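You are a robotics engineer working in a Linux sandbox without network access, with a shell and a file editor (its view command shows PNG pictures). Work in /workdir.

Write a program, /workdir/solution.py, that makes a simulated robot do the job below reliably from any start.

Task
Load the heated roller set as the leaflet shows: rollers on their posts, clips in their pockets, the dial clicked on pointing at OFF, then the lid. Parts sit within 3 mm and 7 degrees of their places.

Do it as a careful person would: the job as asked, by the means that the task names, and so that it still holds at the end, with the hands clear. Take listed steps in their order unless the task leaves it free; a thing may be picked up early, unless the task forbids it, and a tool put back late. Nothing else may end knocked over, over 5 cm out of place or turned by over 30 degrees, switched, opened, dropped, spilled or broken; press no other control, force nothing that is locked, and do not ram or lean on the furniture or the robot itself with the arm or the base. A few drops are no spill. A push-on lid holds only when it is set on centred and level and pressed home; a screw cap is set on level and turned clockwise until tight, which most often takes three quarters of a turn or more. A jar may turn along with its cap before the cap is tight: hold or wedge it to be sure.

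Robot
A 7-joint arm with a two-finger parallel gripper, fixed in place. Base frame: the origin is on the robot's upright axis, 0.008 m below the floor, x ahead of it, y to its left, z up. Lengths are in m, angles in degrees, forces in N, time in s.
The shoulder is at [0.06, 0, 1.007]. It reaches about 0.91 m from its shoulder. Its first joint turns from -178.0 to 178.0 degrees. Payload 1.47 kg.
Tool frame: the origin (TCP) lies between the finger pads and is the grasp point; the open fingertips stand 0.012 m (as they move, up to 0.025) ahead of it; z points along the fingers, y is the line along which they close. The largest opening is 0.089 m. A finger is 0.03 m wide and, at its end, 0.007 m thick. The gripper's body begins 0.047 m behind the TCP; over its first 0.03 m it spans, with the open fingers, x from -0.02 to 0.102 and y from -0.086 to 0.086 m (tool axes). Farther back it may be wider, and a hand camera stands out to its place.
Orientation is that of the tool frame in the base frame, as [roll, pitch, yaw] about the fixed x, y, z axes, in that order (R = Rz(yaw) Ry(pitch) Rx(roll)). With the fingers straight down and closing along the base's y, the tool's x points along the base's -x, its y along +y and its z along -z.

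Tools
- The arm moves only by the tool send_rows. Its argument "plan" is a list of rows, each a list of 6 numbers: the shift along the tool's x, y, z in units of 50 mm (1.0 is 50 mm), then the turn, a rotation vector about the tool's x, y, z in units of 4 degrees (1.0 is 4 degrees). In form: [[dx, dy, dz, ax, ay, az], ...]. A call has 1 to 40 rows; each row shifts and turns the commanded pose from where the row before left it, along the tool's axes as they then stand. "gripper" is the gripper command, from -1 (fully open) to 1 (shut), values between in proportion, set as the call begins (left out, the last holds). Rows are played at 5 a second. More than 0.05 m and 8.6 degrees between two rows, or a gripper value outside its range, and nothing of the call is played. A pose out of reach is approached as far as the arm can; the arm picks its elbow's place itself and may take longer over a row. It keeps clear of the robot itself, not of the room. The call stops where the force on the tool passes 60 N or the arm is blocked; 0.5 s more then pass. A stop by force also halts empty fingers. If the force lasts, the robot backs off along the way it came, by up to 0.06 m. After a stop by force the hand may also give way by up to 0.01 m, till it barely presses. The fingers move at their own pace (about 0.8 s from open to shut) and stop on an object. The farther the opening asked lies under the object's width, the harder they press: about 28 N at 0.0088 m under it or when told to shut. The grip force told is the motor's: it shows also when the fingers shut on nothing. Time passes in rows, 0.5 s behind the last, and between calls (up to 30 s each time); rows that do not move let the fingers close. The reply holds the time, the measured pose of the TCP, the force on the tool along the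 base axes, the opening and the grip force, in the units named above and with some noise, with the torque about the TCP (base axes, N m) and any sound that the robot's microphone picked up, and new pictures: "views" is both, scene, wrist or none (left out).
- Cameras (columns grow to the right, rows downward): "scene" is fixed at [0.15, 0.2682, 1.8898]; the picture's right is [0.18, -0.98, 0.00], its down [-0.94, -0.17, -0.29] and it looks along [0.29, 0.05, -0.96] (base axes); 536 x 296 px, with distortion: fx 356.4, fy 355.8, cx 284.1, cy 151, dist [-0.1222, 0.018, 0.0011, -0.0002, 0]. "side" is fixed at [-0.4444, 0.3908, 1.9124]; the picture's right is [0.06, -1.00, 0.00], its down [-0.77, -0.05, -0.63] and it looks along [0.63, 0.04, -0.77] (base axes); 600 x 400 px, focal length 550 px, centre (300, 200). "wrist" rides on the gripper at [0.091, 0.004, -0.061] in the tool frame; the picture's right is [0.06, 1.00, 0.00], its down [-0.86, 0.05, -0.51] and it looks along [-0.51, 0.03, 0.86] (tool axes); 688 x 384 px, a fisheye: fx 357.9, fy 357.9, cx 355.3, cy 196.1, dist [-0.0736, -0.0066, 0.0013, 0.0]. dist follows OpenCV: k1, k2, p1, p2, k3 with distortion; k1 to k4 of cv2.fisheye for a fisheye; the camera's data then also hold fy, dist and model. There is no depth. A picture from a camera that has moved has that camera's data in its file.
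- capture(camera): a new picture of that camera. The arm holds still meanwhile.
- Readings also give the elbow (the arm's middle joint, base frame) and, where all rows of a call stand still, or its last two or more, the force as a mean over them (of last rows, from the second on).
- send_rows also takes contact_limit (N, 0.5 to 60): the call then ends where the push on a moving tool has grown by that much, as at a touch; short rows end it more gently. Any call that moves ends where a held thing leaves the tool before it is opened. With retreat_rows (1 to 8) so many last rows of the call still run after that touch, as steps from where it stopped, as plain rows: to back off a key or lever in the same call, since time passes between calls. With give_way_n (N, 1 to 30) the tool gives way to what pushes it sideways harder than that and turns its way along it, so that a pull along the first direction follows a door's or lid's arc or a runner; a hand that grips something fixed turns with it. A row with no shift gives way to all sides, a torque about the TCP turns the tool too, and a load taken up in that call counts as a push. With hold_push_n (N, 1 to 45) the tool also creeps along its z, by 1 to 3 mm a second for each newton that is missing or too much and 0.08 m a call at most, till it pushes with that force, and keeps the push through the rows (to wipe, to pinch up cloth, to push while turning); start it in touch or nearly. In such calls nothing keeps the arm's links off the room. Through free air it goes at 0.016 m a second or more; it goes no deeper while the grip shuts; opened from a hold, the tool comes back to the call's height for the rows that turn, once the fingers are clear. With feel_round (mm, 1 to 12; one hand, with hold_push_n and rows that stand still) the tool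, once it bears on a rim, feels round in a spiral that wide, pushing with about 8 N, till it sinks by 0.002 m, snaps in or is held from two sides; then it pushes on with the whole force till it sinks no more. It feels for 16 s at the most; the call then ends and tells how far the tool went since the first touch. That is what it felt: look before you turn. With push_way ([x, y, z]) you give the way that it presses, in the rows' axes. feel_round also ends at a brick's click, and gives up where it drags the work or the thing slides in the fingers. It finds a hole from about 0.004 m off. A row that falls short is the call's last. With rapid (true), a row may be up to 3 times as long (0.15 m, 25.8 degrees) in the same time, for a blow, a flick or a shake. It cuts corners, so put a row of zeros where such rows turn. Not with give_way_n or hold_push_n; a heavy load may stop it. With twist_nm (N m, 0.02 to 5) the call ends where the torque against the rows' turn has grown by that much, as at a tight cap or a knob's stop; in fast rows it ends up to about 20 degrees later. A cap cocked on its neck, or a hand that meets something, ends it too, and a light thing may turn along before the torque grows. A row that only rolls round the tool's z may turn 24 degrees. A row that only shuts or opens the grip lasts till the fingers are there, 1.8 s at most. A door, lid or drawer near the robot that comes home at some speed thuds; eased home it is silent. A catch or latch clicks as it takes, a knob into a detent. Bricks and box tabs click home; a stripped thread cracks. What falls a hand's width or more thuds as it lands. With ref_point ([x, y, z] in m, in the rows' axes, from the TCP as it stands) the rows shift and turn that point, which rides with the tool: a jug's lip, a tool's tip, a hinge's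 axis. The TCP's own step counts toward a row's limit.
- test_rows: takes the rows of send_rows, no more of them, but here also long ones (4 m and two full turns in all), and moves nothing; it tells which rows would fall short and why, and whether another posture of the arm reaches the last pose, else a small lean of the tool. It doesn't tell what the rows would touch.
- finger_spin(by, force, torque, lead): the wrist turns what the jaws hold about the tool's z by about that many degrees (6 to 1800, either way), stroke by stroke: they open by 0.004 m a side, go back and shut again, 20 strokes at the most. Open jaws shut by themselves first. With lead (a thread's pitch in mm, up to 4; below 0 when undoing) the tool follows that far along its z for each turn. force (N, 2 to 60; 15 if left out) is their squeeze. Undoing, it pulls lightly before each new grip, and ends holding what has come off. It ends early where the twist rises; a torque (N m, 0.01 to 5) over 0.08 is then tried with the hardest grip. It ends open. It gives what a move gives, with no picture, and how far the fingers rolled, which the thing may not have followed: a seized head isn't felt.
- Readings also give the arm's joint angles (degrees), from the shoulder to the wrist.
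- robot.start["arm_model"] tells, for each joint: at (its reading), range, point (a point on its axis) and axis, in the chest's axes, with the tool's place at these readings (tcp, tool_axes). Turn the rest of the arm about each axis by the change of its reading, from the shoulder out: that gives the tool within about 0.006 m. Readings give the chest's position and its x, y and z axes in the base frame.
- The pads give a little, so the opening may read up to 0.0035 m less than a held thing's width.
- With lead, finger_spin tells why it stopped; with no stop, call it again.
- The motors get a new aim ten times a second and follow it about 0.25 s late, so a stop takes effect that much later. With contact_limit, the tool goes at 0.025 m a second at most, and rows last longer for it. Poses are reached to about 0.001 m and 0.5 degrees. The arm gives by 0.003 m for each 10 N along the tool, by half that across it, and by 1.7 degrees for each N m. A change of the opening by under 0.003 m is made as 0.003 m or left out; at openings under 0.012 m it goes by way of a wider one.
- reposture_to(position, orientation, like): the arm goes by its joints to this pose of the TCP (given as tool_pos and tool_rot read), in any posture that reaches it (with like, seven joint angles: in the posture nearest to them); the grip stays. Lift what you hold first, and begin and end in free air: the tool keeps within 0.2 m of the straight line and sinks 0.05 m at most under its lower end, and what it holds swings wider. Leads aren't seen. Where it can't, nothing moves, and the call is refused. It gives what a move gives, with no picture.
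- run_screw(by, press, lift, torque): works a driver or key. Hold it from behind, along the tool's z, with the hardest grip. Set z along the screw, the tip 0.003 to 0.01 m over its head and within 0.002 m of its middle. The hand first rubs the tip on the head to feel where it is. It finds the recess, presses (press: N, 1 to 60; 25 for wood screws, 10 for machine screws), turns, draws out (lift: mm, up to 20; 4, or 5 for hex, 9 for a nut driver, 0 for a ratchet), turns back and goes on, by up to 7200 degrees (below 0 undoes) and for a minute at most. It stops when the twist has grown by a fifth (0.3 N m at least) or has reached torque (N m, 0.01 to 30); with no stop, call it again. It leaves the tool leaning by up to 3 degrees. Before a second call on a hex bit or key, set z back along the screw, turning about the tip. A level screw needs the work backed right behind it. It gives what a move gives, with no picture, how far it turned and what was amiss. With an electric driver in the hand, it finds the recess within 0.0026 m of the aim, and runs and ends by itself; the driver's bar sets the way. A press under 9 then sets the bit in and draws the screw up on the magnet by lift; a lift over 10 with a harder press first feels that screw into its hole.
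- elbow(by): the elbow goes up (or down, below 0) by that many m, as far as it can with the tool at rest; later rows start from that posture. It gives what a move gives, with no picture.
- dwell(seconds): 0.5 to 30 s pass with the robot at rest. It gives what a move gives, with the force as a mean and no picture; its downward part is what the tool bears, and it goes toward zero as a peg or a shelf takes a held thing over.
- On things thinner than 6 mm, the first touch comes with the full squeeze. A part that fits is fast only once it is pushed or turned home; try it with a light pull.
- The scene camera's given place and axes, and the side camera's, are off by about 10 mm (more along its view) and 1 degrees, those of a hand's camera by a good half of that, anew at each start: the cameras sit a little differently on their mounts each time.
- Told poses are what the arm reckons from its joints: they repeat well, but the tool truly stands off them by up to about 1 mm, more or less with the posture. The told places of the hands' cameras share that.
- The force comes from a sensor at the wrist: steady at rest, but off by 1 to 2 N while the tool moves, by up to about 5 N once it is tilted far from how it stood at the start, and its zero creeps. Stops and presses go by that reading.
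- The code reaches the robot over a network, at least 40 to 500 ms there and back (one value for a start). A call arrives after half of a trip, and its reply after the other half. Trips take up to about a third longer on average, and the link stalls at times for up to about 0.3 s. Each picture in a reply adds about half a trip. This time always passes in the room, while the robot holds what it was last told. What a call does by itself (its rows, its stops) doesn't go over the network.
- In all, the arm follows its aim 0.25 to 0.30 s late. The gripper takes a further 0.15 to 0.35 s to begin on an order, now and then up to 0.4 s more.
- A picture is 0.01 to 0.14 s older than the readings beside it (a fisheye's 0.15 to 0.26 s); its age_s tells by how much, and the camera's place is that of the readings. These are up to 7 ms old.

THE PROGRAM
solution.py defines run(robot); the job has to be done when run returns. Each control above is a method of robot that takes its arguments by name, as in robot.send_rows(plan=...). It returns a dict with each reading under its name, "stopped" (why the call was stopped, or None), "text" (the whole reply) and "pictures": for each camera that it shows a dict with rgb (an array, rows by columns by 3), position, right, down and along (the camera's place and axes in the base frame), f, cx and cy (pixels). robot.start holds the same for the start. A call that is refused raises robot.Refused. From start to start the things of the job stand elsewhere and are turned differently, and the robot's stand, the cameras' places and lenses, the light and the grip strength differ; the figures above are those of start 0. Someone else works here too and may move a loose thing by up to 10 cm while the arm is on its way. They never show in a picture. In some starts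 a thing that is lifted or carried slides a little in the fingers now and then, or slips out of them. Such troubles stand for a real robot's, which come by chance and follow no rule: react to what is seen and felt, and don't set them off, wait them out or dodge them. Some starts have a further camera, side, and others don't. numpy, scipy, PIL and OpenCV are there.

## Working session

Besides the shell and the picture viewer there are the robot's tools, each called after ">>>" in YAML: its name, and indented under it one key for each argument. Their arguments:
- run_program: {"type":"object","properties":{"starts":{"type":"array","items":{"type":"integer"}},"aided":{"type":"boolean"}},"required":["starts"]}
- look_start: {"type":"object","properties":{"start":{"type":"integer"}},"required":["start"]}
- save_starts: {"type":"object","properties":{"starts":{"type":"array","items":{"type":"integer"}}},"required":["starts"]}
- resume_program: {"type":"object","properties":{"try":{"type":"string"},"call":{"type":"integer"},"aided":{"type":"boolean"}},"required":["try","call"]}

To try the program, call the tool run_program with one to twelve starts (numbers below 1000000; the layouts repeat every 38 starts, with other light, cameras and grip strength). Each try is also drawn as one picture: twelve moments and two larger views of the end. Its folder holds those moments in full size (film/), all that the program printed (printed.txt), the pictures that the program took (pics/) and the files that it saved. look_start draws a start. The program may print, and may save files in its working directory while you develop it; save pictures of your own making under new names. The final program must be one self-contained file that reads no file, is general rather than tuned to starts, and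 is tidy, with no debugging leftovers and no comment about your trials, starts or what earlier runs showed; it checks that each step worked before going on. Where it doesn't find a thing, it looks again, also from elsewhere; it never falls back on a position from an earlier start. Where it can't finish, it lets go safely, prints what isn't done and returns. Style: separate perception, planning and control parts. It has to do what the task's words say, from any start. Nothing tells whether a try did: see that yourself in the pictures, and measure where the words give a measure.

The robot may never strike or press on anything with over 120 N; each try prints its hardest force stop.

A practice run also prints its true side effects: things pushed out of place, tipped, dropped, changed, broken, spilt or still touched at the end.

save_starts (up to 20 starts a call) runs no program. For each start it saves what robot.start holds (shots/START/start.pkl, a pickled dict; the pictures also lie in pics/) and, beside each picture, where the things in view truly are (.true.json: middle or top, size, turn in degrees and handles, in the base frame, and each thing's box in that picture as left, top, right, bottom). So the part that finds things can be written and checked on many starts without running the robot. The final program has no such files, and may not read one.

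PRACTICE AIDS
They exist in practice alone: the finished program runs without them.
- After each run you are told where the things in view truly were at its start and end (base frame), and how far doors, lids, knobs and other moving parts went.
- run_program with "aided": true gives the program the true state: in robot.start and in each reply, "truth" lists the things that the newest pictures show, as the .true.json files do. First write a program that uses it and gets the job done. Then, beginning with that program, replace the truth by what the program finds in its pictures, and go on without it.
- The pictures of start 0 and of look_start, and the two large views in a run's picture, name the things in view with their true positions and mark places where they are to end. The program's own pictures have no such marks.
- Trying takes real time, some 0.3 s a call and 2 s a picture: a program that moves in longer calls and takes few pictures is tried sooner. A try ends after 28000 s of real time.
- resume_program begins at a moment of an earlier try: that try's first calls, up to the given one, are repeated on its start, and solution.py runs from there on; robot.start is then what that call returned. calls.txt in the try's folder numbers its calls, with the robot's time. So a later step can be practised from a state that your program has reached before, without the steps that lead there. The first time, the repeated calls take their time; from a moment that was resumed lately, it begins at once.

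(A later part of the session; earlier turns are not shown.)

```bash
cd /workdir && ls && wc -l src/*.py dev/*.py && cat mk.sh && cat dev/hook.py && cat src/00_head.py src/10_model.py
```

```text
__pycache__
dev
mk.sh
pics
runs
shots
solution.py
src
start0
tmp
   98 src/00_head.py
  290 src/10_model.py
  391 src/20_perception.py
  282 src/25_world.py
   79 src/30_reach.py
  214 src/35_plan.py
   79 src/40_control.py
  295 src/50_job.py
   51 dev/ba.py
   55 dev/base.py
   30 dev/cam0.py
   16 dev/exp1.py
   17 dev/exp2.py
   49 dev/hook.py
   48 dev/lib.py
   29 dev/xsec.py
 2023 total
cd /workdir && cat src/*.py "$@" dev/hook.py > solution.py && python -m py_compile solution.py

# ---- development recorder (not part of the final program) ----
import pickle as _pk, sys as _sys, time as _time, traceback as _tb
class _Rec:
    def __init__(s, robot):
        s._r=robot; s.start=robot.start; s.Refused=robot.Refused; s.n=0; s.last=robot.start
    def __getattr__(s,name):
        f=getattr(s._r,name)
        def call(**kw):
            s.n+=1
            try: r=f(**kw)
            except s.Refused as e:
                print(f'  #{s.n} {name} REFUSED {e}'); raise
            if 'tool_pos' in r:
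                s.last=r
                o={k:(round(v,2) if isinstance(v,float) else v) for k,v in kw.items() if k not in('plan','position','orientation','like','push_way')}
                extra={k:v for k,v in r.items() if k not in ('stopped','text','time','tool_pos','tool_rot','wrist_force','mean force','torque','finger_gap','grasp_force','joint angles','elbow','chest position','chest axes','pictures','truth',"joints allow a turn about the tool's z of")}
                print(f"  #{s.n} t={r['time']} {name[:4]}{len(kw.get('plan',[]))} {o or ''} p={r['tool_pos']} r={r['tool_rot']} F={r.get('mean force',r['wrist_force'])} gap={r['finger_gap']} g={r['grasp_force']} q={[round(x) for x in r['joint angles']]} {(r['stopped'] or '')[:70]} {({k:v for k,v in extra.items() if not k.startswith('stopped in')}) or ''}")
            elif name=='test_rows':
                if 'every row' not in r['text']: print(f'  #{s.n} test',r['text'][:200])
            if r.get('pictures'):
                print(f'  #{s.n} picture',list(r['pictures']))
                _pk.dump(({k:v for k,v in s.last.items() if k!='pictures'},r),open(f'p{s.n:04d}.pkl','wb'))
            return r
        return call
_run=run
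def run(robot):
    global _REC
    out=_sys.stdout; _sys.stdout=open('log.txt','w',buffering=1); t=_time.process_time()
    np.set_printoptions(precision=4,suppress=True,linewidth=200)
    _REC=_Rec(robot)
    try: _run(_REC)
    except Exception:
        _tb.print_exc(file=_sys.stdout); raise
    finally:
        _sys.stdout.close(); _sys.stdout=out
        print(''.join([l[:160] for l in open('log.txt') if not l.startswith(' ')][-8:]),'cpu',round(_time.process_time()-t))
def trace(tag,*a):
    r=lambda x:np.round(x,2)
    if tag=='survey':
        w=a[0]; print('survey',w.heater[:3,3],round(heading(w.heater[:3,0]),1),round(w.kit.scale,4),len(w.parts),w.missing())
        _pk.dump((w.mount_error,w.heater,w.kit.scale,w.table_hue,w.worktop,w.leaflet),open('cal.pkl','wb'))
        for p in w.parts: print(' part',p.kind.name,p.middle,round(radius(p.middle),2),p.upright)
    elif a and isinstance(a[0],View):
        v,f,g=a; d=v.tool[:3,:3].T@(f.pose[:3,3]-g[:3,3])/MM; e=v.tool[:3,:3].T@rotation_vector(f.pose[:3,:3]@g[:3,:3].T)
        print(f' {tag} #{_REC.n} s={f.support:.2f} m={f.mark_support:.2f} d={r(d)} e={r(e)}')
        if f.probes is not None:
            o,q=f.probes.edges(); _pk.dump((f.pose,g,f.support,f.probes.pixels,o,q),open(f'f{_REC.n:04d}_{tag}.pkl','wb'))
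    else: print(('   ' if tag=='miss' else ' ')+tag,*[r(x) if isinstance(x,(float,np.ndarray)) else x for x in a])
"""Loads a heated roller set: rollers, clips, dial and lid, in the leaflet's order.

Parts of this file: geometry, the model of the set, perception, planning, control, the job.
Lengths are in metres, angles in degrees, and poses are 4 x 4 matrices in the base frame.
"""
import functools
import itertools
from dataclasses import dataclass, field

import cv2
import numpy as np
from scipy.ndimage import gaussian_filter1d, map_coordinates, maximum_filter1d
from scipy.optimize import least_squares
from scipy.spatial import ConvexHull
from scipy.spatial.transform import Rotation

# ======================================================================================
# Geometry
# ======================================================================================

MM = 0.001
X, Y, Z = np.eye(3)


def unit(v):
    v = np.asarray(v, float)
    return v / (np.linalg.norm(v, axis=-1, keepdims=True) + 1e-12)


def length(v):
    return np.linalg.norm(v, axis=-1)


def wrap(angle, period=360.0):
    return (angle + period / 2) % period - period / 2


def heading(v):
    return float(np.degrees(np.arctan2(v[1], v[0])))


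def toward(angle):
    return np.array([np.cos(np.radians(angle)), np.sin(np.radians(angle)), 0.0])


def turn(axis, angle):
    """Rotation matrix about an axis."""
    return cv2.Rodrigues(np.asarray(axis, float) * np.radians(angle))[0]


def swing(a, b):
    """The shortest rotation that takes direction a to direction b."""
    axis = np.cross(a, b)
    if length(axis) < 1e-9:
        axis = np.cross(a, X if abs(a[0]) < 0.9 else Y)
    return turn(unit(axis), angle_between(a, b))


def angle_between(a, b):
    return float(np.degrees(np.arccos(np.clip(unit(a) @ unit(b), -1, 1))))


def rotation_vector(rotation):
    return Rotation.from_matrix(rotation).as_rotvec(degrees=True)


def pose(rotation=np.eye(3), position=(0, 0, 0)):
    result = np.eye(4)
    result[:3, :3], result[:3, 3] = rotation, position
    return result


def inverse(p):
    return pose(p[:3, :3].T, -p[:3, :3].T @ p[:3, 3])


def apply(p, points):
    return np.asarray(points) @ p[:3, :3].T + p[:3, 3]


def shifted(p, offset):
    return pose(p[:3, :3], p[:3, 3] + offset)


def turned_about(point, rotation):
    """The motion that rotates about a point."""
    return pose(rotation, point - rotation @ point)


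def small_motion(step):
    """The pose for three shifts in millimetres and a rotation vector in degrees."""
    return pose(turn(step[3:6], 1.0), np.asarray(step[:3]) * MM)


def ramp(value, low, high):
    return np.clip((value - low) / (high - low), 0, 1)


# ======================================================================================
# The model of the set (millimetres at nominal size; the true size is measured at each start)
# ======================================================================================

ROLLER_RADII = {"large": 18.0, "medium": 14.0, "small": 11.0}
ROLLER_PAINTS = {"large": "yellow", "medium": "blue", "small": "pink"}
ROLLER_HEIGHT = 63.0
POST_RADII = {"large": 10.0, "medium": 7.0, "small": 4.7}
POST_ROWS = {"large": 66.0, "medium": 16.0, "small": -28.0}
POST_COLUMNS = (-110.0, -57.0, -4.0, 49.0)
POST_HEIGHT = 45.0
DECK = 46.0
POCKET_COLUMN, POCKET_ROWS = 106.0, (72.0, 38.0, 4.0, -30.0)
SHAFT, LAMP, LID_MIDDLE = (90.2, -81.0), (16.5, -81.0), (0.0, 21.0)
LID_TOP, HANDLE_TOP = 77.0, 97.5
LEAFLET_SECTION = ((0, 0), (0, 0.02), (0.355, 0.64), (0.46, 0))  # in widths of the leaflet
ORDER = ("large", "medium", "small", "clip", "dial", "lid")


def box(xs, ys, zs):
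    return np.array(list(itertools.product(xs, ys, zs)), float)


def disc(size, height, middle=(0, 0), sides=32):
    return np.array([toward(a) * size + (*middle, height) for a in np.arange(sides) * 360 / sides])


def oblong(half_x, half_y, height, middle):
    return np.array([(1, -1, 0), (1, 1, 0), (-1, 1, 0), (-1, -1, 0)]) * (half_x, half_y, 0) + (
        *middle, height)


def drum(size, low, high, middle=(0, 0), sides=32):
    return np.vstack([disc(size, z, middle, sides) for z in (low, high)])


def prism(xs, section):
    return np.array([(x, y, z) for x in xs for y, z in section], float)


def bevelled(half_x, half_y, low, high, bevel):
    x, y = half_x - bevel, half_y - bevel
    return np.vstack([box((-half_x, half_x), (-y, y), (low + bevel, high - bevel)),
                      box((-x, x), (-half_y, half_y), (low + bevel, high - bevel)),
                      box((-x, x), (-y, y), (low, high))])


def skin(corner_sets, spacing):
    """Points all over the faces of convex bodies, but for their undersides."""
    points = []
    for corners in corner_sets:
        hull = ConvexHull(corners)
        for triangle in corners[hull.simplices[hull.equations[:, 2] > -0.99]]:
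            count = int(length(triangle - np.roll(triangle, 1, axis=0)).max() / spacing) + 1
            i, j = np.triu_indices(count + 1)
            points.append(np.stack([i, j - i, count - j], axis=1) @ triangle / count)
    points = np.vstack(points)
    points = points[np.argsort(-points[:, 2])]
    return points[np.unique((points / spacing).round(), axis=0, return_index=True)[1]]


class Solids:
    """Convex bodies, each given by the planes of its faces."""

    def __init__(self, planes):
        self.planes = list(planes)
        self.stack = np.vstack(self.planes)
        self.firsts = np.cumsum([0] + [len(p) for p in self.planes[:-1]])

    @classmethod
    def around(cls, corner_sets):
        return cls(np.unique(ConvexHull(c).equations.round(7), axis=0) for c in corner_sets)

    @classmethod
    def joined(cls, groups):
        return cls(p for group in groups for p in group.planes)

    def at(self, place):
        back = inverse(place)
        return Solids(p @ back for p in self.planes)

    def grown(self, margin):
        return Solids(p - (0, 0, 0, margin) for p in self.planes)

    def distance(self, points):
        """For each point, at most its distance from the nearest body (below 0 inside)."""
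        heights = points @ self.stack[:, :3].T + self.stack[:, 3]
        return np.maximum.reduceat(heights, self.firsts, axis=1).min(axis=1)

    def entries(self, eye, points):
        """Where each ray enters each body, as a share of the way to its point (inf: never)."""
        rates = (points - eye) @ self.stack[:, :3].T + 1e-12
        shares = -(self.stack[:, :3] @ eye + self.stack[:, 3]) / rates
        enter = np.maximum.reduceat(np.where(rates < 0, shares, 0), self.firsts, axis=1)
        leave = np.minimum.reduceat(np.where(rates > 0, shares, np.inf), self.firsts, axis=1)
        return np.where(enter < leave, enter, np.inf)


class Shape:
    """How a thing looks: points on the edges of its convex pieces and of its printed marks."""

    def __init__(self, pieces, marks, scale, spacing=2.0):
        rows = []

        def add(a, b, faces, outward, paint, is_mark, step):
            count = max(1, round(length(b - a) / step))
            for share in (np.arange(count) + 0.5) / count:
                rows.append((a + (b - a) * share, unit(b - a), faces, unit(outward), paint, is_mark))

        for corners, paint in pieces:
            hull = ConvexHull(corners)
            for i, j in itertools.product(range(len(hull.simplices) * bool(paint)), range(3)):
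                faces = hull.equations[[i, hull.neighbors[i, j]], :3]
                if i < hull.neighbors[i, j] and faces[0] @ faces[1] < 0.9999:
                    a, b = corners[np.delete(hull.simplices[i], j)]
                    add(a, b, faces, faces.sum(axis=0), paint, False, spacing)
        for border, paint in marks:
            for a, b in zip(border, np.roll(border, -1, axis=0)):
                add(a, b, np.array([Z, -Z]), np.cross(b - a, Z), paint, True, spacing)
        self.points, self.tangents, self.faces, self.outward, self.paints, self.is_mark = (
            np.array(column) for column in zip(*rows))
        self.points *= scale * MM
        self.corners = [corners * scale * MM for corners, _ in pieces]
        self.solids = Solids.around(self.corners)
        self.piece_paints = np.array([paint or "" for _, paint in pieces])

    def outline(self, eye):
        """Indices of the edge points that show from `eye` (given in the thing's own frame)."""
        sight = self.points - eye
        index = np.flatnonzero(np.einsum("nfk,nk->nf", self.faces, sight).prod(axis=1) < 0)
        points, sight = self.points[index], sight[index]
        aside = unit(np.cross(self.tangents[index], sight))
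        aside *= np.sign((aside * self.outward[index]).sum(axis=1))[:, None]
        entries = self.solids.entries(eye, points + aside * 0.004 * length(sight)[:, None])
        hidden = (entries < 1 - (2 * MM / length(sight))[:, None]).any(axis=1)
        alike = self.paints[index, None] == self.piece_paints
        merged = (np.isfinite(entries) & alike).any(axis=1) & ~self.is_mark[index]
        return index[~hidden & ~merged]


@dataclass
class Grip:
    """A way to pinch a part: across `axis` (None: any diameter) at a height on the part, with
    the fingertips `depth` beyond that, and no lower than `floor` on the upright part."""
    axis: object
    height: float
    width: float
    depth: float
    floor: float = 0.0
    exact: bool = True


@dataclass
class Kind:
    """A sort of part. Its frame has the origin under its middle and z up as it is fitted."""
    name: str
    paint: str
    shape: Shape
    hull: list
    grips: list
    seats: list
    spins: tuple
    mouth: float
    rests: list = field(default_factory=list)

    def __post_init__(self):
        self.bulk = Solids.around(self.hull)
        self.corners = np.vstack(self.hull)
        self.skin = skin(self.hull, np.clip(np.ptp(self.corners) / 20, 0.004, 0.01))
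        self.height = self.corners[:, 2].max()
        self.middle = Z * self.height / 2
        self.girth = length(self.corners[:, :2]).max()
        self.is_round = self.grips[0].axis is None

    def resting(self, rotation, middle, level):
        """The pose, so turned, with the middle over `middle` and the lowest point at `level`."""
        lowest = min((c @ rotation[2]).min() for c in self.shape.corners)
        return pose(rotation, (*(middle - rotation @ self.middle)[:2], level - lowest))


class Kit:
    """All things of the set at one size."""

    def __init__(self, scale):
        self.scale, self.mm = scale, scale * MM
        kinds = [self._roller(name) for name in ROLLER_RADII]
        self.kinds = {k.name: k for k in kinds + [self._clip(), self._dial(), self._lid()]}
        self._heaters = {}
        body, *fixtures = self.heater().corners
        self.heater_skin = np.vstack([skin([body], 0.008), skin(fixtures, 0.005)])

    def heater(self, loaded=()):
        """The heater's shape with rollers on the given (kind, seat number) places."""
        key = frozenset(place for place in loaded if place[0] in ROLLER_RADII)
        if key not in self._heaters:
            self._heaters[key] = self._heater(key)
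        return self._heaters[key]

    def _heater(self, loaded):
        fixtures = [box((79, 134), (-45.5, 87.5), (DECK, DECK + 9.4)),
                    drum(3.2, DECK, DECK + 9, SHAFT, 8)]
        marks = [(disc(5.2, DECK + 0.1, LAMP, 16), "red")]
        marks += [(oblong(22.5, 11.3, DECK + 9.5, (POCKET_COLUMN, y)), "black") for y in POCKET_ROWS]
        for (name, y), (number, x) in itertools.product(POST_ROWS.items(), enumerate(POST_COLUMNS)):
            if (name, number) in loaded:
                fixtures.append(drum(ROLLER_RADII[name], DECK, DECK + ROLLER_HEIGHT, (x, y), 12))
                marks.append((disc(4.0, DECK + ROLLER_HEIGHT + 0.7, (x, y), 8), "red"))
            else:
                fixtures.append(drum(POST_RADII[name] + 0.5, DECK, DECK + POST_HEIGHT, (x, y), 10))
                outer, inner = (disc(ROLLER_RADII[name] + d, DECK, (x, y), 20) for d in (2.6, -1.45))
                marks += [(outer, ROLLER_PAINTS[name]), (inner[::-1], ROLLER_PAINTS[name])]
        body = bevelled(144.4, 102.4, 2.0, DECK, 2.3)
        return Shape([(body, "black")] + [(c, None) for c in fixtures], marks, self.scale, 5.0)

    def _seat(self, x, y, lift=0.0, yaw=0.0):
        return pose(turn(Z, yaw), np.array([x, y, DECK + lift]) * self.mm)

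    def _roller(self, name):
        size, paint, top, mm = ROLLER_RADII[name], ROLLER_PAINTS[name], ROLLER_HEIGHT, self.mm
        pieces = [drum(size, 0.8, 2.5), drum(size - 0.85, 0, top), drum(size, top - 2.5, top)]
        return Kind(
            name, paint,
            Shape([(c, paint) for c in pieces], [(disc(4.0, top + 0.7, sides=16), "red")],
                  self.scale, 3.0),
            hull=[drum(size, 0, top, sides=16) * mm],
            grips=[Grip(None, (top - 9) * mm, 2 * size * mm, 11 * mm)],
            seats=[self._seat(x, POST_ROWS[name]) for x in POST_COLUMNS],
            spins=tuple(range(0, 360, 15)), mouth=POST_HEIGHT * mm,
            rests=[turn(Y, 90), turn(Y, 180)])

    def _clip(self):
        mm, pieces = self.mm, []
        half = [prism((-13, 13), [(1.9, 21), (3.9, 20.4), (8.4, 35.6), (6.4, 36.2)]),
                prism((-22, 22), [(1.5, 20.5), (2.6, 22.6), (9.8, 14.8), (8.2, 13.2)])]
        for x in range(-21, 22, 7):
            half.append(prism((x - 1, x + 1), [(8.0, 13.7), (9.8, 14.8), (10.5, 7), (8.6, 7)]))
            half.append(prism((x - 1, x + 1), [(8.6, 7), (10.5, 7), (8.5, 0), (7.0, 0.3)]))
        for side in (1, -1):
            pieces += [(c * (1, side, 1), "white") for c in half]
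        pieces.append((box((-12, 12), (-2.2, 2.2), (21, 24.5)), "white"))
        section = [(s * y, z) for y, z in ((8.5, 0), (10.5, 7), (9.8, 15), (8.3, 36.3))
                   for s in (1, -1)]
        return Kind(
            "clip", "white", Shape(pieces, [], self.scale),
            hull=[prism((-22, 22), section) * mm],
            grips=[Grip(Y, 35.5 * mm, 16.6 * mm, 10 * mm, floor=19 * mm),
                   Grip(X, 18 * mm, 44 * mm, 9 * mm, exact=False)],
            seats=[self._seat(POCKET_COLUMN, y) for y in POCKET_ROWS],
            spins=(0, 180), mouth=10 * mm, rests=[turn(X, 94), turn(X, 180), turn(Y, 90)])

    def _dial(self):
        mm = self.mm
        pointer = oblong(5.6, 1.3, 15.7, (6.7, 0))
        return Kind(
            "dial", "grey",
            Shape([(drum(12.5, 0, 15), "grey")], [(pointer, "reddish")], self.scale, 1.0),
            hull=[drum(12.5, 0, 15, sides=16) * mm],
            grips=[Grip(None, 10 * mm, 25 * mm, 6.5 * mm)],
            seats=[self._seat(*SHAFT, lift=2.0, yaw=180.0)],
            spins=(0,), mouth=7 * mm, rests=[turn(Y, 90), turn(Y, 180)])

    def _lid(self):
        mm = self.mm
        cover = np.vstack([bevelled(141, 78.3, 0, LID_TOP, 2.5), oblong(141, 78.3, 0, (0, 0))])
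        handle = bevelled(39.5, 7.7, LID_TOP, HANDLE_TOP, 2.0)
        floor = (LID_TOP + 1) * mm
        return Kind(
            "lid", "black", Shape([(handle, "black"), (cover, "tinted")], [], self.scale),
            hull=[cover * mm, handle * mm],
            grips=[Grip(Y, (HANDLE_TOP - 7) * mm, 16 * mm, 9 * mm, floor),
                   Grip(X, (HANDLE_TOP - 7) * mm, 80 * mm, 9 * mm, floor, exact=False)],
            seats=[self._seat(*LID_MIDDLE)], spins=(0, 180), mouth=6 * mm)


def finger_reach(gap):
    """How far the fingertips stand ahead of the TCP at this opening."""
    return 0.0115 + np.sqrt(0.055 ** 2 - (gap / 2 - 0.009) ** 2) - 0.042


def hand_pieces(gap):
    """Corners of the convex pieces of the gripper in the tool frame; the first two are fingers."""
    tip, pad = finger_reach(gap) / MM, gap / 2 / MM
    finger = prism((-15, 15), [(pad, tip), (pad + 7, tip), (pad + 33, tip - 56), (pad, tip - 56)])
    links = box((-20, 20), (-pad - 42, pad + 42), (tip - 58, -100))
    palm = box((-40, 40), (-60, 60), (-72, -150))
    camera = box((20, 112), (-32, 32), (-42, -110))
    wrist = box((-50, 50), (-50, 50), (-150, -290))
    return [c * MM for c in (finger, finger * (1, -1, 1), links, palm, camera, wrist)]
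```

```bash
cd /workdir && cat src/20_perception.py
```

```text
# ======================================================================================
# Perception
# ======================================================================================

# For each paint: the colour map that shows it, and whether it is lighter (1) or darker (-1)
# than other things of the same hue.
PAINTS = {"yellow": ("yellow", 0), "blue": ("blue", 0), "pink": ("pink", 0), "red": ("red", 0),
          "white": ("neutral", 1), "grey": ("neutral", 0), "black": ("neutral", -1),
          "tinted": ("any", -1), "reddish": ("reddish", 0)}
GLOW = 12.0


def tones(rgb):
    """Lightness, redness and yellowness as logarithms, so that light and cast only add."""
    r, g, b = np.moveaxis(np.log(rgb + GLOW), -1, 0)
    return (r + g + b) / 3, r - g, (r + g) / 2 - b


def smooth(image, sigma):
    return cv2.GaussianBlur(image, (0, 0), sigma)


def pick(image, pixels):
    """The image's values at pixel places of any array shape."""
    coordinates = [pixels[..., 1], pixels[..., 0]]
    return map_coordinates(image, coordinates, order=1, mode="nearest")


def camera_pose(picture):
    axes = np.array([picture["right"], picture["down"], picture["along"]]).T
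    return pose(Rotation.from_matrix(axes).as_matrix(), picture["position"])


class View:
    """One picture of the hand's fisheye camera."""

    def __init__(self, picture, tool, gap, mount_error, table_hue):
        self.rgb = np.asarray(picture["rgb"], np.float32)
        self.size = np.array(self.rgb.shape[1::-1])
        self.focal = np.array([picture["f"], picture.get("fy", picture["f"])])
        self.centre = np.array([picture["cx"], picture["cy"]])
        self.bend = np.append(np.asarray(picture["dist"], float)[3::-1], 1.0)
        self.told, self.tool = camera_pose(picture), tool
        self.pose = self.told @ mount_error
        self.finger_pieces = [apply(tool, piece) for piece in hand_pieces(gap)[:3]]
        self.fingers = Solids.around(self.finger_pieces).grown(MM)
        r, g, b = np.moveaxis(smooth(self.rgb, 0.6), -1, 0)
        self.channels = [(r + g + b) / 3, 1.6 * (r - g), 0.9 * ((r + g) / 2 - b)]
        self.set_table_hue(table_hue)

    @property
    def eye(self):
        return self.pose[:3, 3]

    def project(self, points, camera=None):
        local = apply(inverse(self.pose if camera is None else camera), points)
        angle = np.minimum(np.arctan2(length(local[..., :2]), local[..., 2]), 1.7)
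        bent = angle * np.polyval(self.bend, angle ** 2)
        return unit(local[..., :2]) * bent[..., None] * self.focal + self.centre

    def on_level(self, pixels, level):
        """Where the rays through these pixels meet a level plane."""
        flat = (np.asarray(pixels) - self.centre) / self.focal
        angles = np.linspace(0, 1.5, 300)
        angle = np.interp(length(flat), angles * np.polyval(self.bend, angles ** 2), angles)
        local = np.concatenate([unit(flat) * np.sin(angle)[..., None], np.cos(angle)[..., None]], -1)
        rays = local @ self.pose[:3, :3].T
        return self.eye + rays * ((level - self.eye[2]) / np.minimum(rays[..., 2:], -0.02))

    def frames(self, pixels, margin=3):
        return (((pixels > margin) & (pixels < self.size - 1 - margin)).all(axis=-1)
                & (length((pixels - self.centre) / self.focal) < 0.93))

    def shows(self, points, blockers=None):
        """Which points are in the picture and not behind the fingers or the given bodies."""
        free = self.frames(self.project(points))
        for solids in (self.fingers, blockers):
            if solids is not None and free.any():
                free[free] = solids.entries(self.eye, points[free]).min(axis=1) > 0.99
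        return free

    def set_table_hue(self, hue):
        """Makes the colour maps. Colours count relative to the table, which undoes the cast."""
        light, red, yellow = tones(smooth(self.rgb, 0.9))
        hues = np.stack([red, yellow], axis=-1)[::4, ::4][light[::4, ::4] > 4.4]
        if hue is None:
            greener = hues[hues[:, 0] <= np.quantile(hues[:, 0], 0.4)] if len(hues) else [(0, 0)]
            hue = np.median(greener, axis=0)
        for _ in range(3):
            alike = hues[length(hues - hue) < 0.035]
            hue = np.median(alike, axis=0) if len(alike) > 1200 else hue
        self.table_hue = hue
        red, yellow = red - hue[0], yellow - hue[1]
        table = 1 - ramp(np.hypot(red, 0.6 * yellow), 0.028, 0.052)
        weights = cv2.resize(table * (light > 4.2), None, fx=0.25, fy=0.25) + 1e-6
        small = cv2.resize(light, None, fx=0.25, fy=0.25)
        usual = (small * weights).sum() / weights.sum()
        level = (smooth(small * weights, 5) + 0.01 * usual) / (smooth(weights, 5) + 0.01)
        light = light - cv2.resize(level, tuple(self.size))
        table *= 1 - ramp(light, 0.18, 0.3)
        neutral = (1 - table) * (1 - ramp(np.hypot(red - 0.05, 0.7 * yellow), 0.13, 0.19))
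        lit = ramp(light, -1.5, -1.1)
        self.redness = red
        self.maps = {
            "table": table * ramp(light, -0.9, -0.6),
            "neutral": neutral,
            "pale": neutral * ramp(light, -0.5, -0.3),
            "dark": neutral * ramp(-light, 0.0, 0.2),
            "reddish": ramp(red - cv2.blur(red, (15, 15)), 0.02, 0.12),
            "any": np.ones_like(light),
            "yellow": ramp(yellow - 0.8 * np.abs(red - 0.08), 0.12, 0.26) * lit,
            "blue": ramp(-0.6 * red - 0.8 * yellow, 0.11, 0.2) * ramp(-red, 0, 0.05) * lit,
            "pink": ramp(red - 0.6 * np.abs(yellow - 0.03), 0.15, 0.23) * lit,
            "red": ramp(red + 0.7 * yellow, 0.42, 0.85) * ramp(red - 0.5 * yellow, 0.05, 0.25),
        }

    def silhouette(self, corner_sets, place=np.eye(4), grow=0):
        """The pixels that convex pieces cover, widened (or narrowed, below 0) by some pixels."""
        mask = np.zeros(self.size[::-1], np.uint8)
        for corners in corner_sets:
            local = apply(inverse(self.pose) @ place, corners)
            ahead, behind = local[local[:, 2] >= 0.01], local[local[:, 2] < 0.01]
            if len(ahead):
                cuts = [a + (b - a) * (a[2] - 0.01) / (a[2] - b[2]) for a in ahead for b in behind]
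                local = np.vstack([ahead, *cuts])
                rim = cv2.convexHull((local[:, :2] / local[:, 2:]).astype(np.float32))[:, 0]
                rim = unit(np.insert(rim, 2, 1, axis=1))
                rim = np.linspace(rim, np.roll(rim, -1, axis=0), 12, axis=1).reshape(-1, 3)
                cv2.fillPoly(mask, [self.project(rim, np.eye(4)).round().astype(np.int32)], 1)
        return (cv2.dilate if grow > 0 else cv2.erode)(mask, round_kernel(2 * abs(grow) + 1)) > 0


class Probes:
    """Short search lines across a shape's expected outline, and the edges found on them."""

    STEP = 0.5

    def __init__(self, view, shape, place, blockers, most=500):
        index = shape.outline(apply(inverse(place), view.eye))
        index = index[view.shows(apply(place, shape.points[index]), blockers)]
        index = index[np.unique(np.linspace(0, len(index) - 1, min(most, len(index))).astype(int))]
        self.view, self.own_points = view, shape.points[index]
        self.paints, self.is_mark = shape.paints[index], shape.is_mark[index]
        self.points = apply(place, self.own_points)
        self.pixels = view.project(self.points)
        along, out = (view.project(apply(place, self.own_points + 1e-4 * d[index])) - self.pixels
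                      for d in (shape.tangents, shape.outward))
        self.normals = unit(along[:, ::-1] * (1, -1))
        self.normals *= np.sign((self.normals * out).sum(axis=1))[:, None]

    def shifts(self, motion):
        """How many pixels each outline point moves along its line under a motion."""
        moved = self.view.project(apply(motion, self.points))
        return ((moved - self.pixels) * self.normals).sum(axis=1)

    def beside(self, name, offset):
        return pick(self.view.maps[name], self.pixels + offset * self.normals)

    def scan(self, reach):
        """Rates each place within `reach` pixels for being the edge of the right paint."""
        half = int(np.ceil(reach / self.STEP)) + 4
        self.offsets = np.arange(-half, half + 1) * self.STEP
        lines = self.pixels[:, None] + self.normals[:, None] * self.offsets[:, None]
        values = np.array([pick(channel, lines) for channel in self.view.channels])
        slopes = gaussian_filter1d(values, 1.4, axis=2, order=1) / self.STEP
        self.slope = np.linalg.norm(slopes, axis=0)
        self.rating = ramp(self.slope / (values[0] + 30), 0.008, 0.03)
        self.rating *= (self.slope / (maximum_filter1d(self.slope, 7, axis=1) + 1e-6)) ** 2
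        for paint in set(self.paints):
            rows, (name, lighter) = self.paints == paint, PAINTS[paint]
            match = pick(self.view.maps[name], lines[rows])
            inside, outside = np.roll(match, 3, axis=1), np.roll(match, -5, axis=1)
            by_light = 0.35 + 0.35 * np.sign(-lighter * slopes[0][rows])
            self.rating[rows] *= ramp(inside, 0, 0.7) * np.maximum(1 - outside, by_light)
        self.rating[:, :3] = self.rating[:, -5:] = 0

    def edges(self):
        """Each line's best nearby edge: its offset in pixels and its rating."""
        left, right = np.roll(self.slope, 1, axis=1), np.roll(self.slope, -1, axis=1)
        peaks = self.rating * ((self.slope >= left) & (self.slope > right))
        best = (peaks / (1 + (self.offsets / 2.5) ** 2)).argmax(axis=1)
        at = np.arange(len(best)), best
        curve = np.minimum(left[at] - 2 * self.slope[at] + right[at], -1e-6)
        finer = np.clip((left[at] - right[at]) / (2 * curve), -0.5, 0.5)
        return self.offsets[best] + finer * self.STEP, peaks[at]


@dataclass
class Freedom:
    """The ways a pose may be off: rows of (shift in mm, turn in degrees) in a frame, as ranges."""
    frame: np.ndarray
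    ways: np.ndarray

    @classmethod
    def of(cls, frame, **ranges):
        names = ("x", "y", "z", "roll", "pitch", "yaw")
        return cls(frame, np.array([np.eye(6)[names.index(n)] * r for n, r in ranges.items() if r]))

    def motion(self, shares):
        return self.frame @ small_motion(shares @ self.ways) @ inverse(self.frame)


@dataclass
class Fit:
    pose: np.ndarray
    support: float = 0.0
    mark_support: float = 0.0
    probes: Probes = None


def fit_shape(view, shape, guess, freedom, blockers=None, fine_rounds=3):
    """Moves a shape within its freedom until its outline lies on the picture's edges."""
    count = len(freedom.ways)
    shares = np.zeros(count)

    def probe(most):
        motion = freedom.motion(shares)
        probes = Probes(view, shape, motion @ guess, blockers, most)
        rates = [probes.shifts(freedom.motion(shares + 0.01 * e) @ inverse(motion)) / 0.01
                 for e in np.eye(count)]
        return probes, np.array(rates).T

    extent = np.ones(count)
    for _ in range(4):
        probes, rates = probe(130)
        if len(rates) < 12:
            return Fit(guess)
        travel = np.sqrt((rates ** 2).mean(axis=0)) * extent
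        stride = 1.0
        while np.prod(2 * np.floor(travel / stride) + 1) > 4000:
            stride *= 1.15
        steps = np.floor(travel / stride).astype(int)
        axes = [np.arange(-n, n + 1) / max(n, 1) * e for n, e in zip(steps, extent)]
        trials = np.stack(np.meshgrid(*axes), axis=-1).reshape(-1, count)
        moves = trials @ rates.T
        probes.scan(min(np.abs(moves).max(), 70) + 2)
        width = 2 * int(stride) + 1
        rating = gaussian_filter1d(maximum_filter1d(probes.rating, width, axis=1), stride, axis=1)
        columns = np.rint((moves - probes.offsets[0]) / Probes.STEP).astype(int)
        scores = rating[np.arange(len(rates)), np.clip(columns, 0, rating.shape[1] - 1)].mean(axis=1)
        shares += trials[np.argmax(scores - 0.01 * ((shares + trials) ** 2).sum(axis=1))]
        if stride < 1.4:
            break
        extent = np.minimum(extent, 1.5 * extent / np.maximum(steps, 1))
    for _ in range(fine_rounds):
        probes, rates = probe(500)
        if len(rates) < 12:
            return Fit(guess)
        probes.scan(3)
        offsets, ratings = probes.edges()
        change = np.zeros(count)
        for spread in (2.0, 1.0, 0.7, 0.7):
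            weights = ratings / (1 + ((offsets - rates @ change) / spread) ** 2)
            change = np.linalg.solve(rates.T @ (rates * weights[:, None]) + 6.0 * np.eye(count),
                                     rates.T @ (weights * offsets) - 6.0 * shares)
        shares += change
    near = 0.7 + 0.25 * MM * view.focal[0] / length(probes.points - view.eye)
    hits = ramp(ratings, 0.05, 0.3) * (1 - ramp(np.abs(offsets - rates @ change), near, 2 * near))
    marks = hits[probes.is_mark]
    return Fit(freedom.motion(shares) @ guess, hits.mean(), marks.mean() if len(marks) > 3 else 0.0,
               probes)


class Grid:
    """A square of level cells around a point."""

    CELL = 0.004

    def __init__(self, middle, half):
        self.corner = middle[:2] - half
        steps = np.arange(0, 2 * half, self.CELL)
        self.places = self.corner + np.stack(np.meshgrid(steps, steps), axis=-1)

    def cells(self, points):
        return (points[..., :2] - self.corner) / self.CELL

    def lay(self, view, name, level):
        """A picture's colour map laid on the grid at a height, and which cells it holds."""
        pixels = view.project(np.insert(self.places, 2, level, axis=-1))
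        return pick(smooth(view.maps[name], 1.2), pixels), view.frames(pixels)

    def sweep(self, layers):
        """The level pose at which patterns of samples, each on its own map, sum highest."""
        margin = int(max(length(samples).max() for _, samples in layers) / self.CELL) + 2
        planes = [np.pad(plane.astype(np.float32), margin) / len(samples) for plane, samples in layers]
        size, best = len(self.places), (-np.inf, None)
        for yaw in range(0, 360, 4):
            total = np.zeros((size, size), np.float32)
            for plane, (_, samples) in zip(planes, layers):
                for i, j, _ in np.rint(samples @ turn(Z, yaw).T / self.CELL).astype(int) + margin:
                    total += plane[j:j + size, i:i + size]
            cell = np.unravel_index(total.argmax(), total.shape)
            if total[cell] > best[0]:
                best = total[cell], pose(turn(Z, yaw), (*self.places[cell], 0))
        return best[1]


def round_kernel(size):
    return cv2.getStructuringElement(cv2.MORPH_ELLIPSE, (size, size))


def patches(mask, least):
    """The pixel places of each connected patch of at least that many pixels, largest first."""
    _, labels, stats, _ = cv2.connectedComponentsWithStats(mask.astype(np.uint8))
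    numbers = [n for n in np.argsort(-stats[:, 4]) if n and stats[n, 4] >= least]
    return [np.argwhere(labels == n)[:, ::-1] for n in numbers[:30]]


def opened(mask, size):
    return cv2.morphologyEx(mask.astype(np.uint8), cv2.MORPH_OPEN, round_kernel(size)) > 0


def find_heater(view, kit, table, loaded=(), blockers=None):
    """Searches a whole picture for the heater by its rings and by the rollers already on it."""
    grid = Grid(view.on_level(view.centre, table), 0.36)

    @functools.cache
    def plane(name, height, spread):
        values, seen = grid.lay(view, name, table + height * kit.mm)
        return smooth(cv2.dilate((2 * ramp(values, 0.05, 0.45) - 1) * seen, round_kernel(spread)), 1)

    layers = [(plane("neutral", DECK, 1), box(range(-120, 121, 30), (-80,), (0,)) * kit.mm)] * 2
    for (name, size), (number, x) in itertools.product(ROLLER_RADII.items(), enumerate(POST_COLUMNS)):
        full = (name, number) in loaded
        layers.append((plane(ROLLER_PAINTS[name], DECK + ROLLER_HEIGHT * full, 5),
                       disc(size * (0.7 if full else 1.0), 0, (x, POST_ROWS[name]), 6) * kit.mm))
    place, shape = shifted(grid.sweep(layers), table * Z), kit.heater(loaded)
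    deck = shifted(place, DECK * kit.mm * Z)
    rough = fit_shape(view, shape, place, Freedom.of(deck, x=14, y=14, z=35, yaw=5), blockers)
    freedom = Freedom.of(deck, x=5, y=5, z=8, roll=2, pitch=2, yaw=2)
    return fit_shape(view, shape, rough.pose, freedom, blockers)


def map_table(views, heater):
    """From the places that any view shows as bare table: the table's outline, and the corners
    of the leaflet on its stand (None where it is not found)."""
    level, wide, near = heater[2, 3], Grid(heater[:3, 3], 1.0), Grid(heater[:3, 3], 0.7)

    def bare(grid):
        seen = np.max([np.prod(grid.lay(view, "table", level + 0.004), axis=0) for view in views], 0)
        under = grid.cells(apply(heater, oblong(0.15, 0.11, 0, (0, 0))))
        return cv2.fillConvexPoly(seen.astype(np.float32), under.round().astype(np.int32), 1.0)

    pieces = [wide.places[p[:, 1], p[:, 0]] for p in patches(opened(bare(wide) > 0.6, 7), 1500)]
    top = np.vstack([p for p in pieces if length(p - heater[:2, 3]).min() < 0.25])
    outline = np.insert(cv2.convexHull(top.astype(np.float32))[:, 0].astype(float), 2, level, axis=1)

    free, across = bare(near), np.linspace(-0.17, 0.17, 12)
    front = near.sweep([(1 - free, box(across, (0.015, 0.05, 0.13), (0,))),
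                        (free, box(across, (-0.012,), (0,))),
                        (free / 2, box((-0.27, -0.25, 0.25, 0.27), (0.02, 0.06, 0.1), (0,)))])

    def profile(xs, ys):
        samples = apply(front, box(xs, ys, (0,))).reshape(len(xs), len(ys), 3)
        return pick(free, near.cells(samples))

    edge = profile(across, np.linspace(-0.03, 0.03, 31)).mean(axis=1) * 0.06 - 0.03
    slope = np.median((edge[6:] - edge[:6]) / (across[6:] - across[:6]))
    front = front @ pose(turn(Z, heading([1, slope])), (0, np.median(edge - slope * across), level))
    steps = np.arange(0.1, 0.34, 0.002)
    left, right = (side * (0.1 + 0.002 * (1 - profile(side * steps, (0.015, 0.03))).min(axis=1).sum())
                   for side in (-1, 1))
    if profile(across, (0.02, 0.06)).mean() > 0.3 or not 0.3 < right - left < 0.6:
        return outline, None
    return outline, apply(front, prism((left, right), np.array(LEAFLET_SECTION) * (right - left)))


def calibrate(fits, heater):
    """From several views of the heater: the camera's error on its mount, the heater's pose
    and its size relative to the model that was fitted."""
    samples = []
    for fit in fits:
        offsets, ratings = fit.probes.edges()
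        good = (ratings > 0.3) & (np.abs(offsets) < 1.5) & (fit.probes.paints != "black")
        found = fit.probes.pixels + fit.probes.normals * offsets[:, None]
        samples.append((fit.probes.view, fit.probes.own_points[good], found[good],
                        fit.probes.normals[good]))

    def unpack(x):
        return small_motion(x[:6]), heater @ small_motion([*x[6:9], 0, 0, x[9]]), 1 + x[10] / 100

    def misses(x):
        mount, place, size = unpack(x)
        pixels = [((view.project(apply(place, points * size), view.told @ mount) - found)
                   * normals).sum(axis=1) for view, points, found, normals in samples]
        return np.concatenate(pixels + [x[:3] / 10, x[3:6]])

    solution = least_squares(misses, np.zeros(11), loss="soft_l1", f_scale=0.7)
    return (*unpack(solution.x), float(np.median(np.abs(solution.fun))))
```

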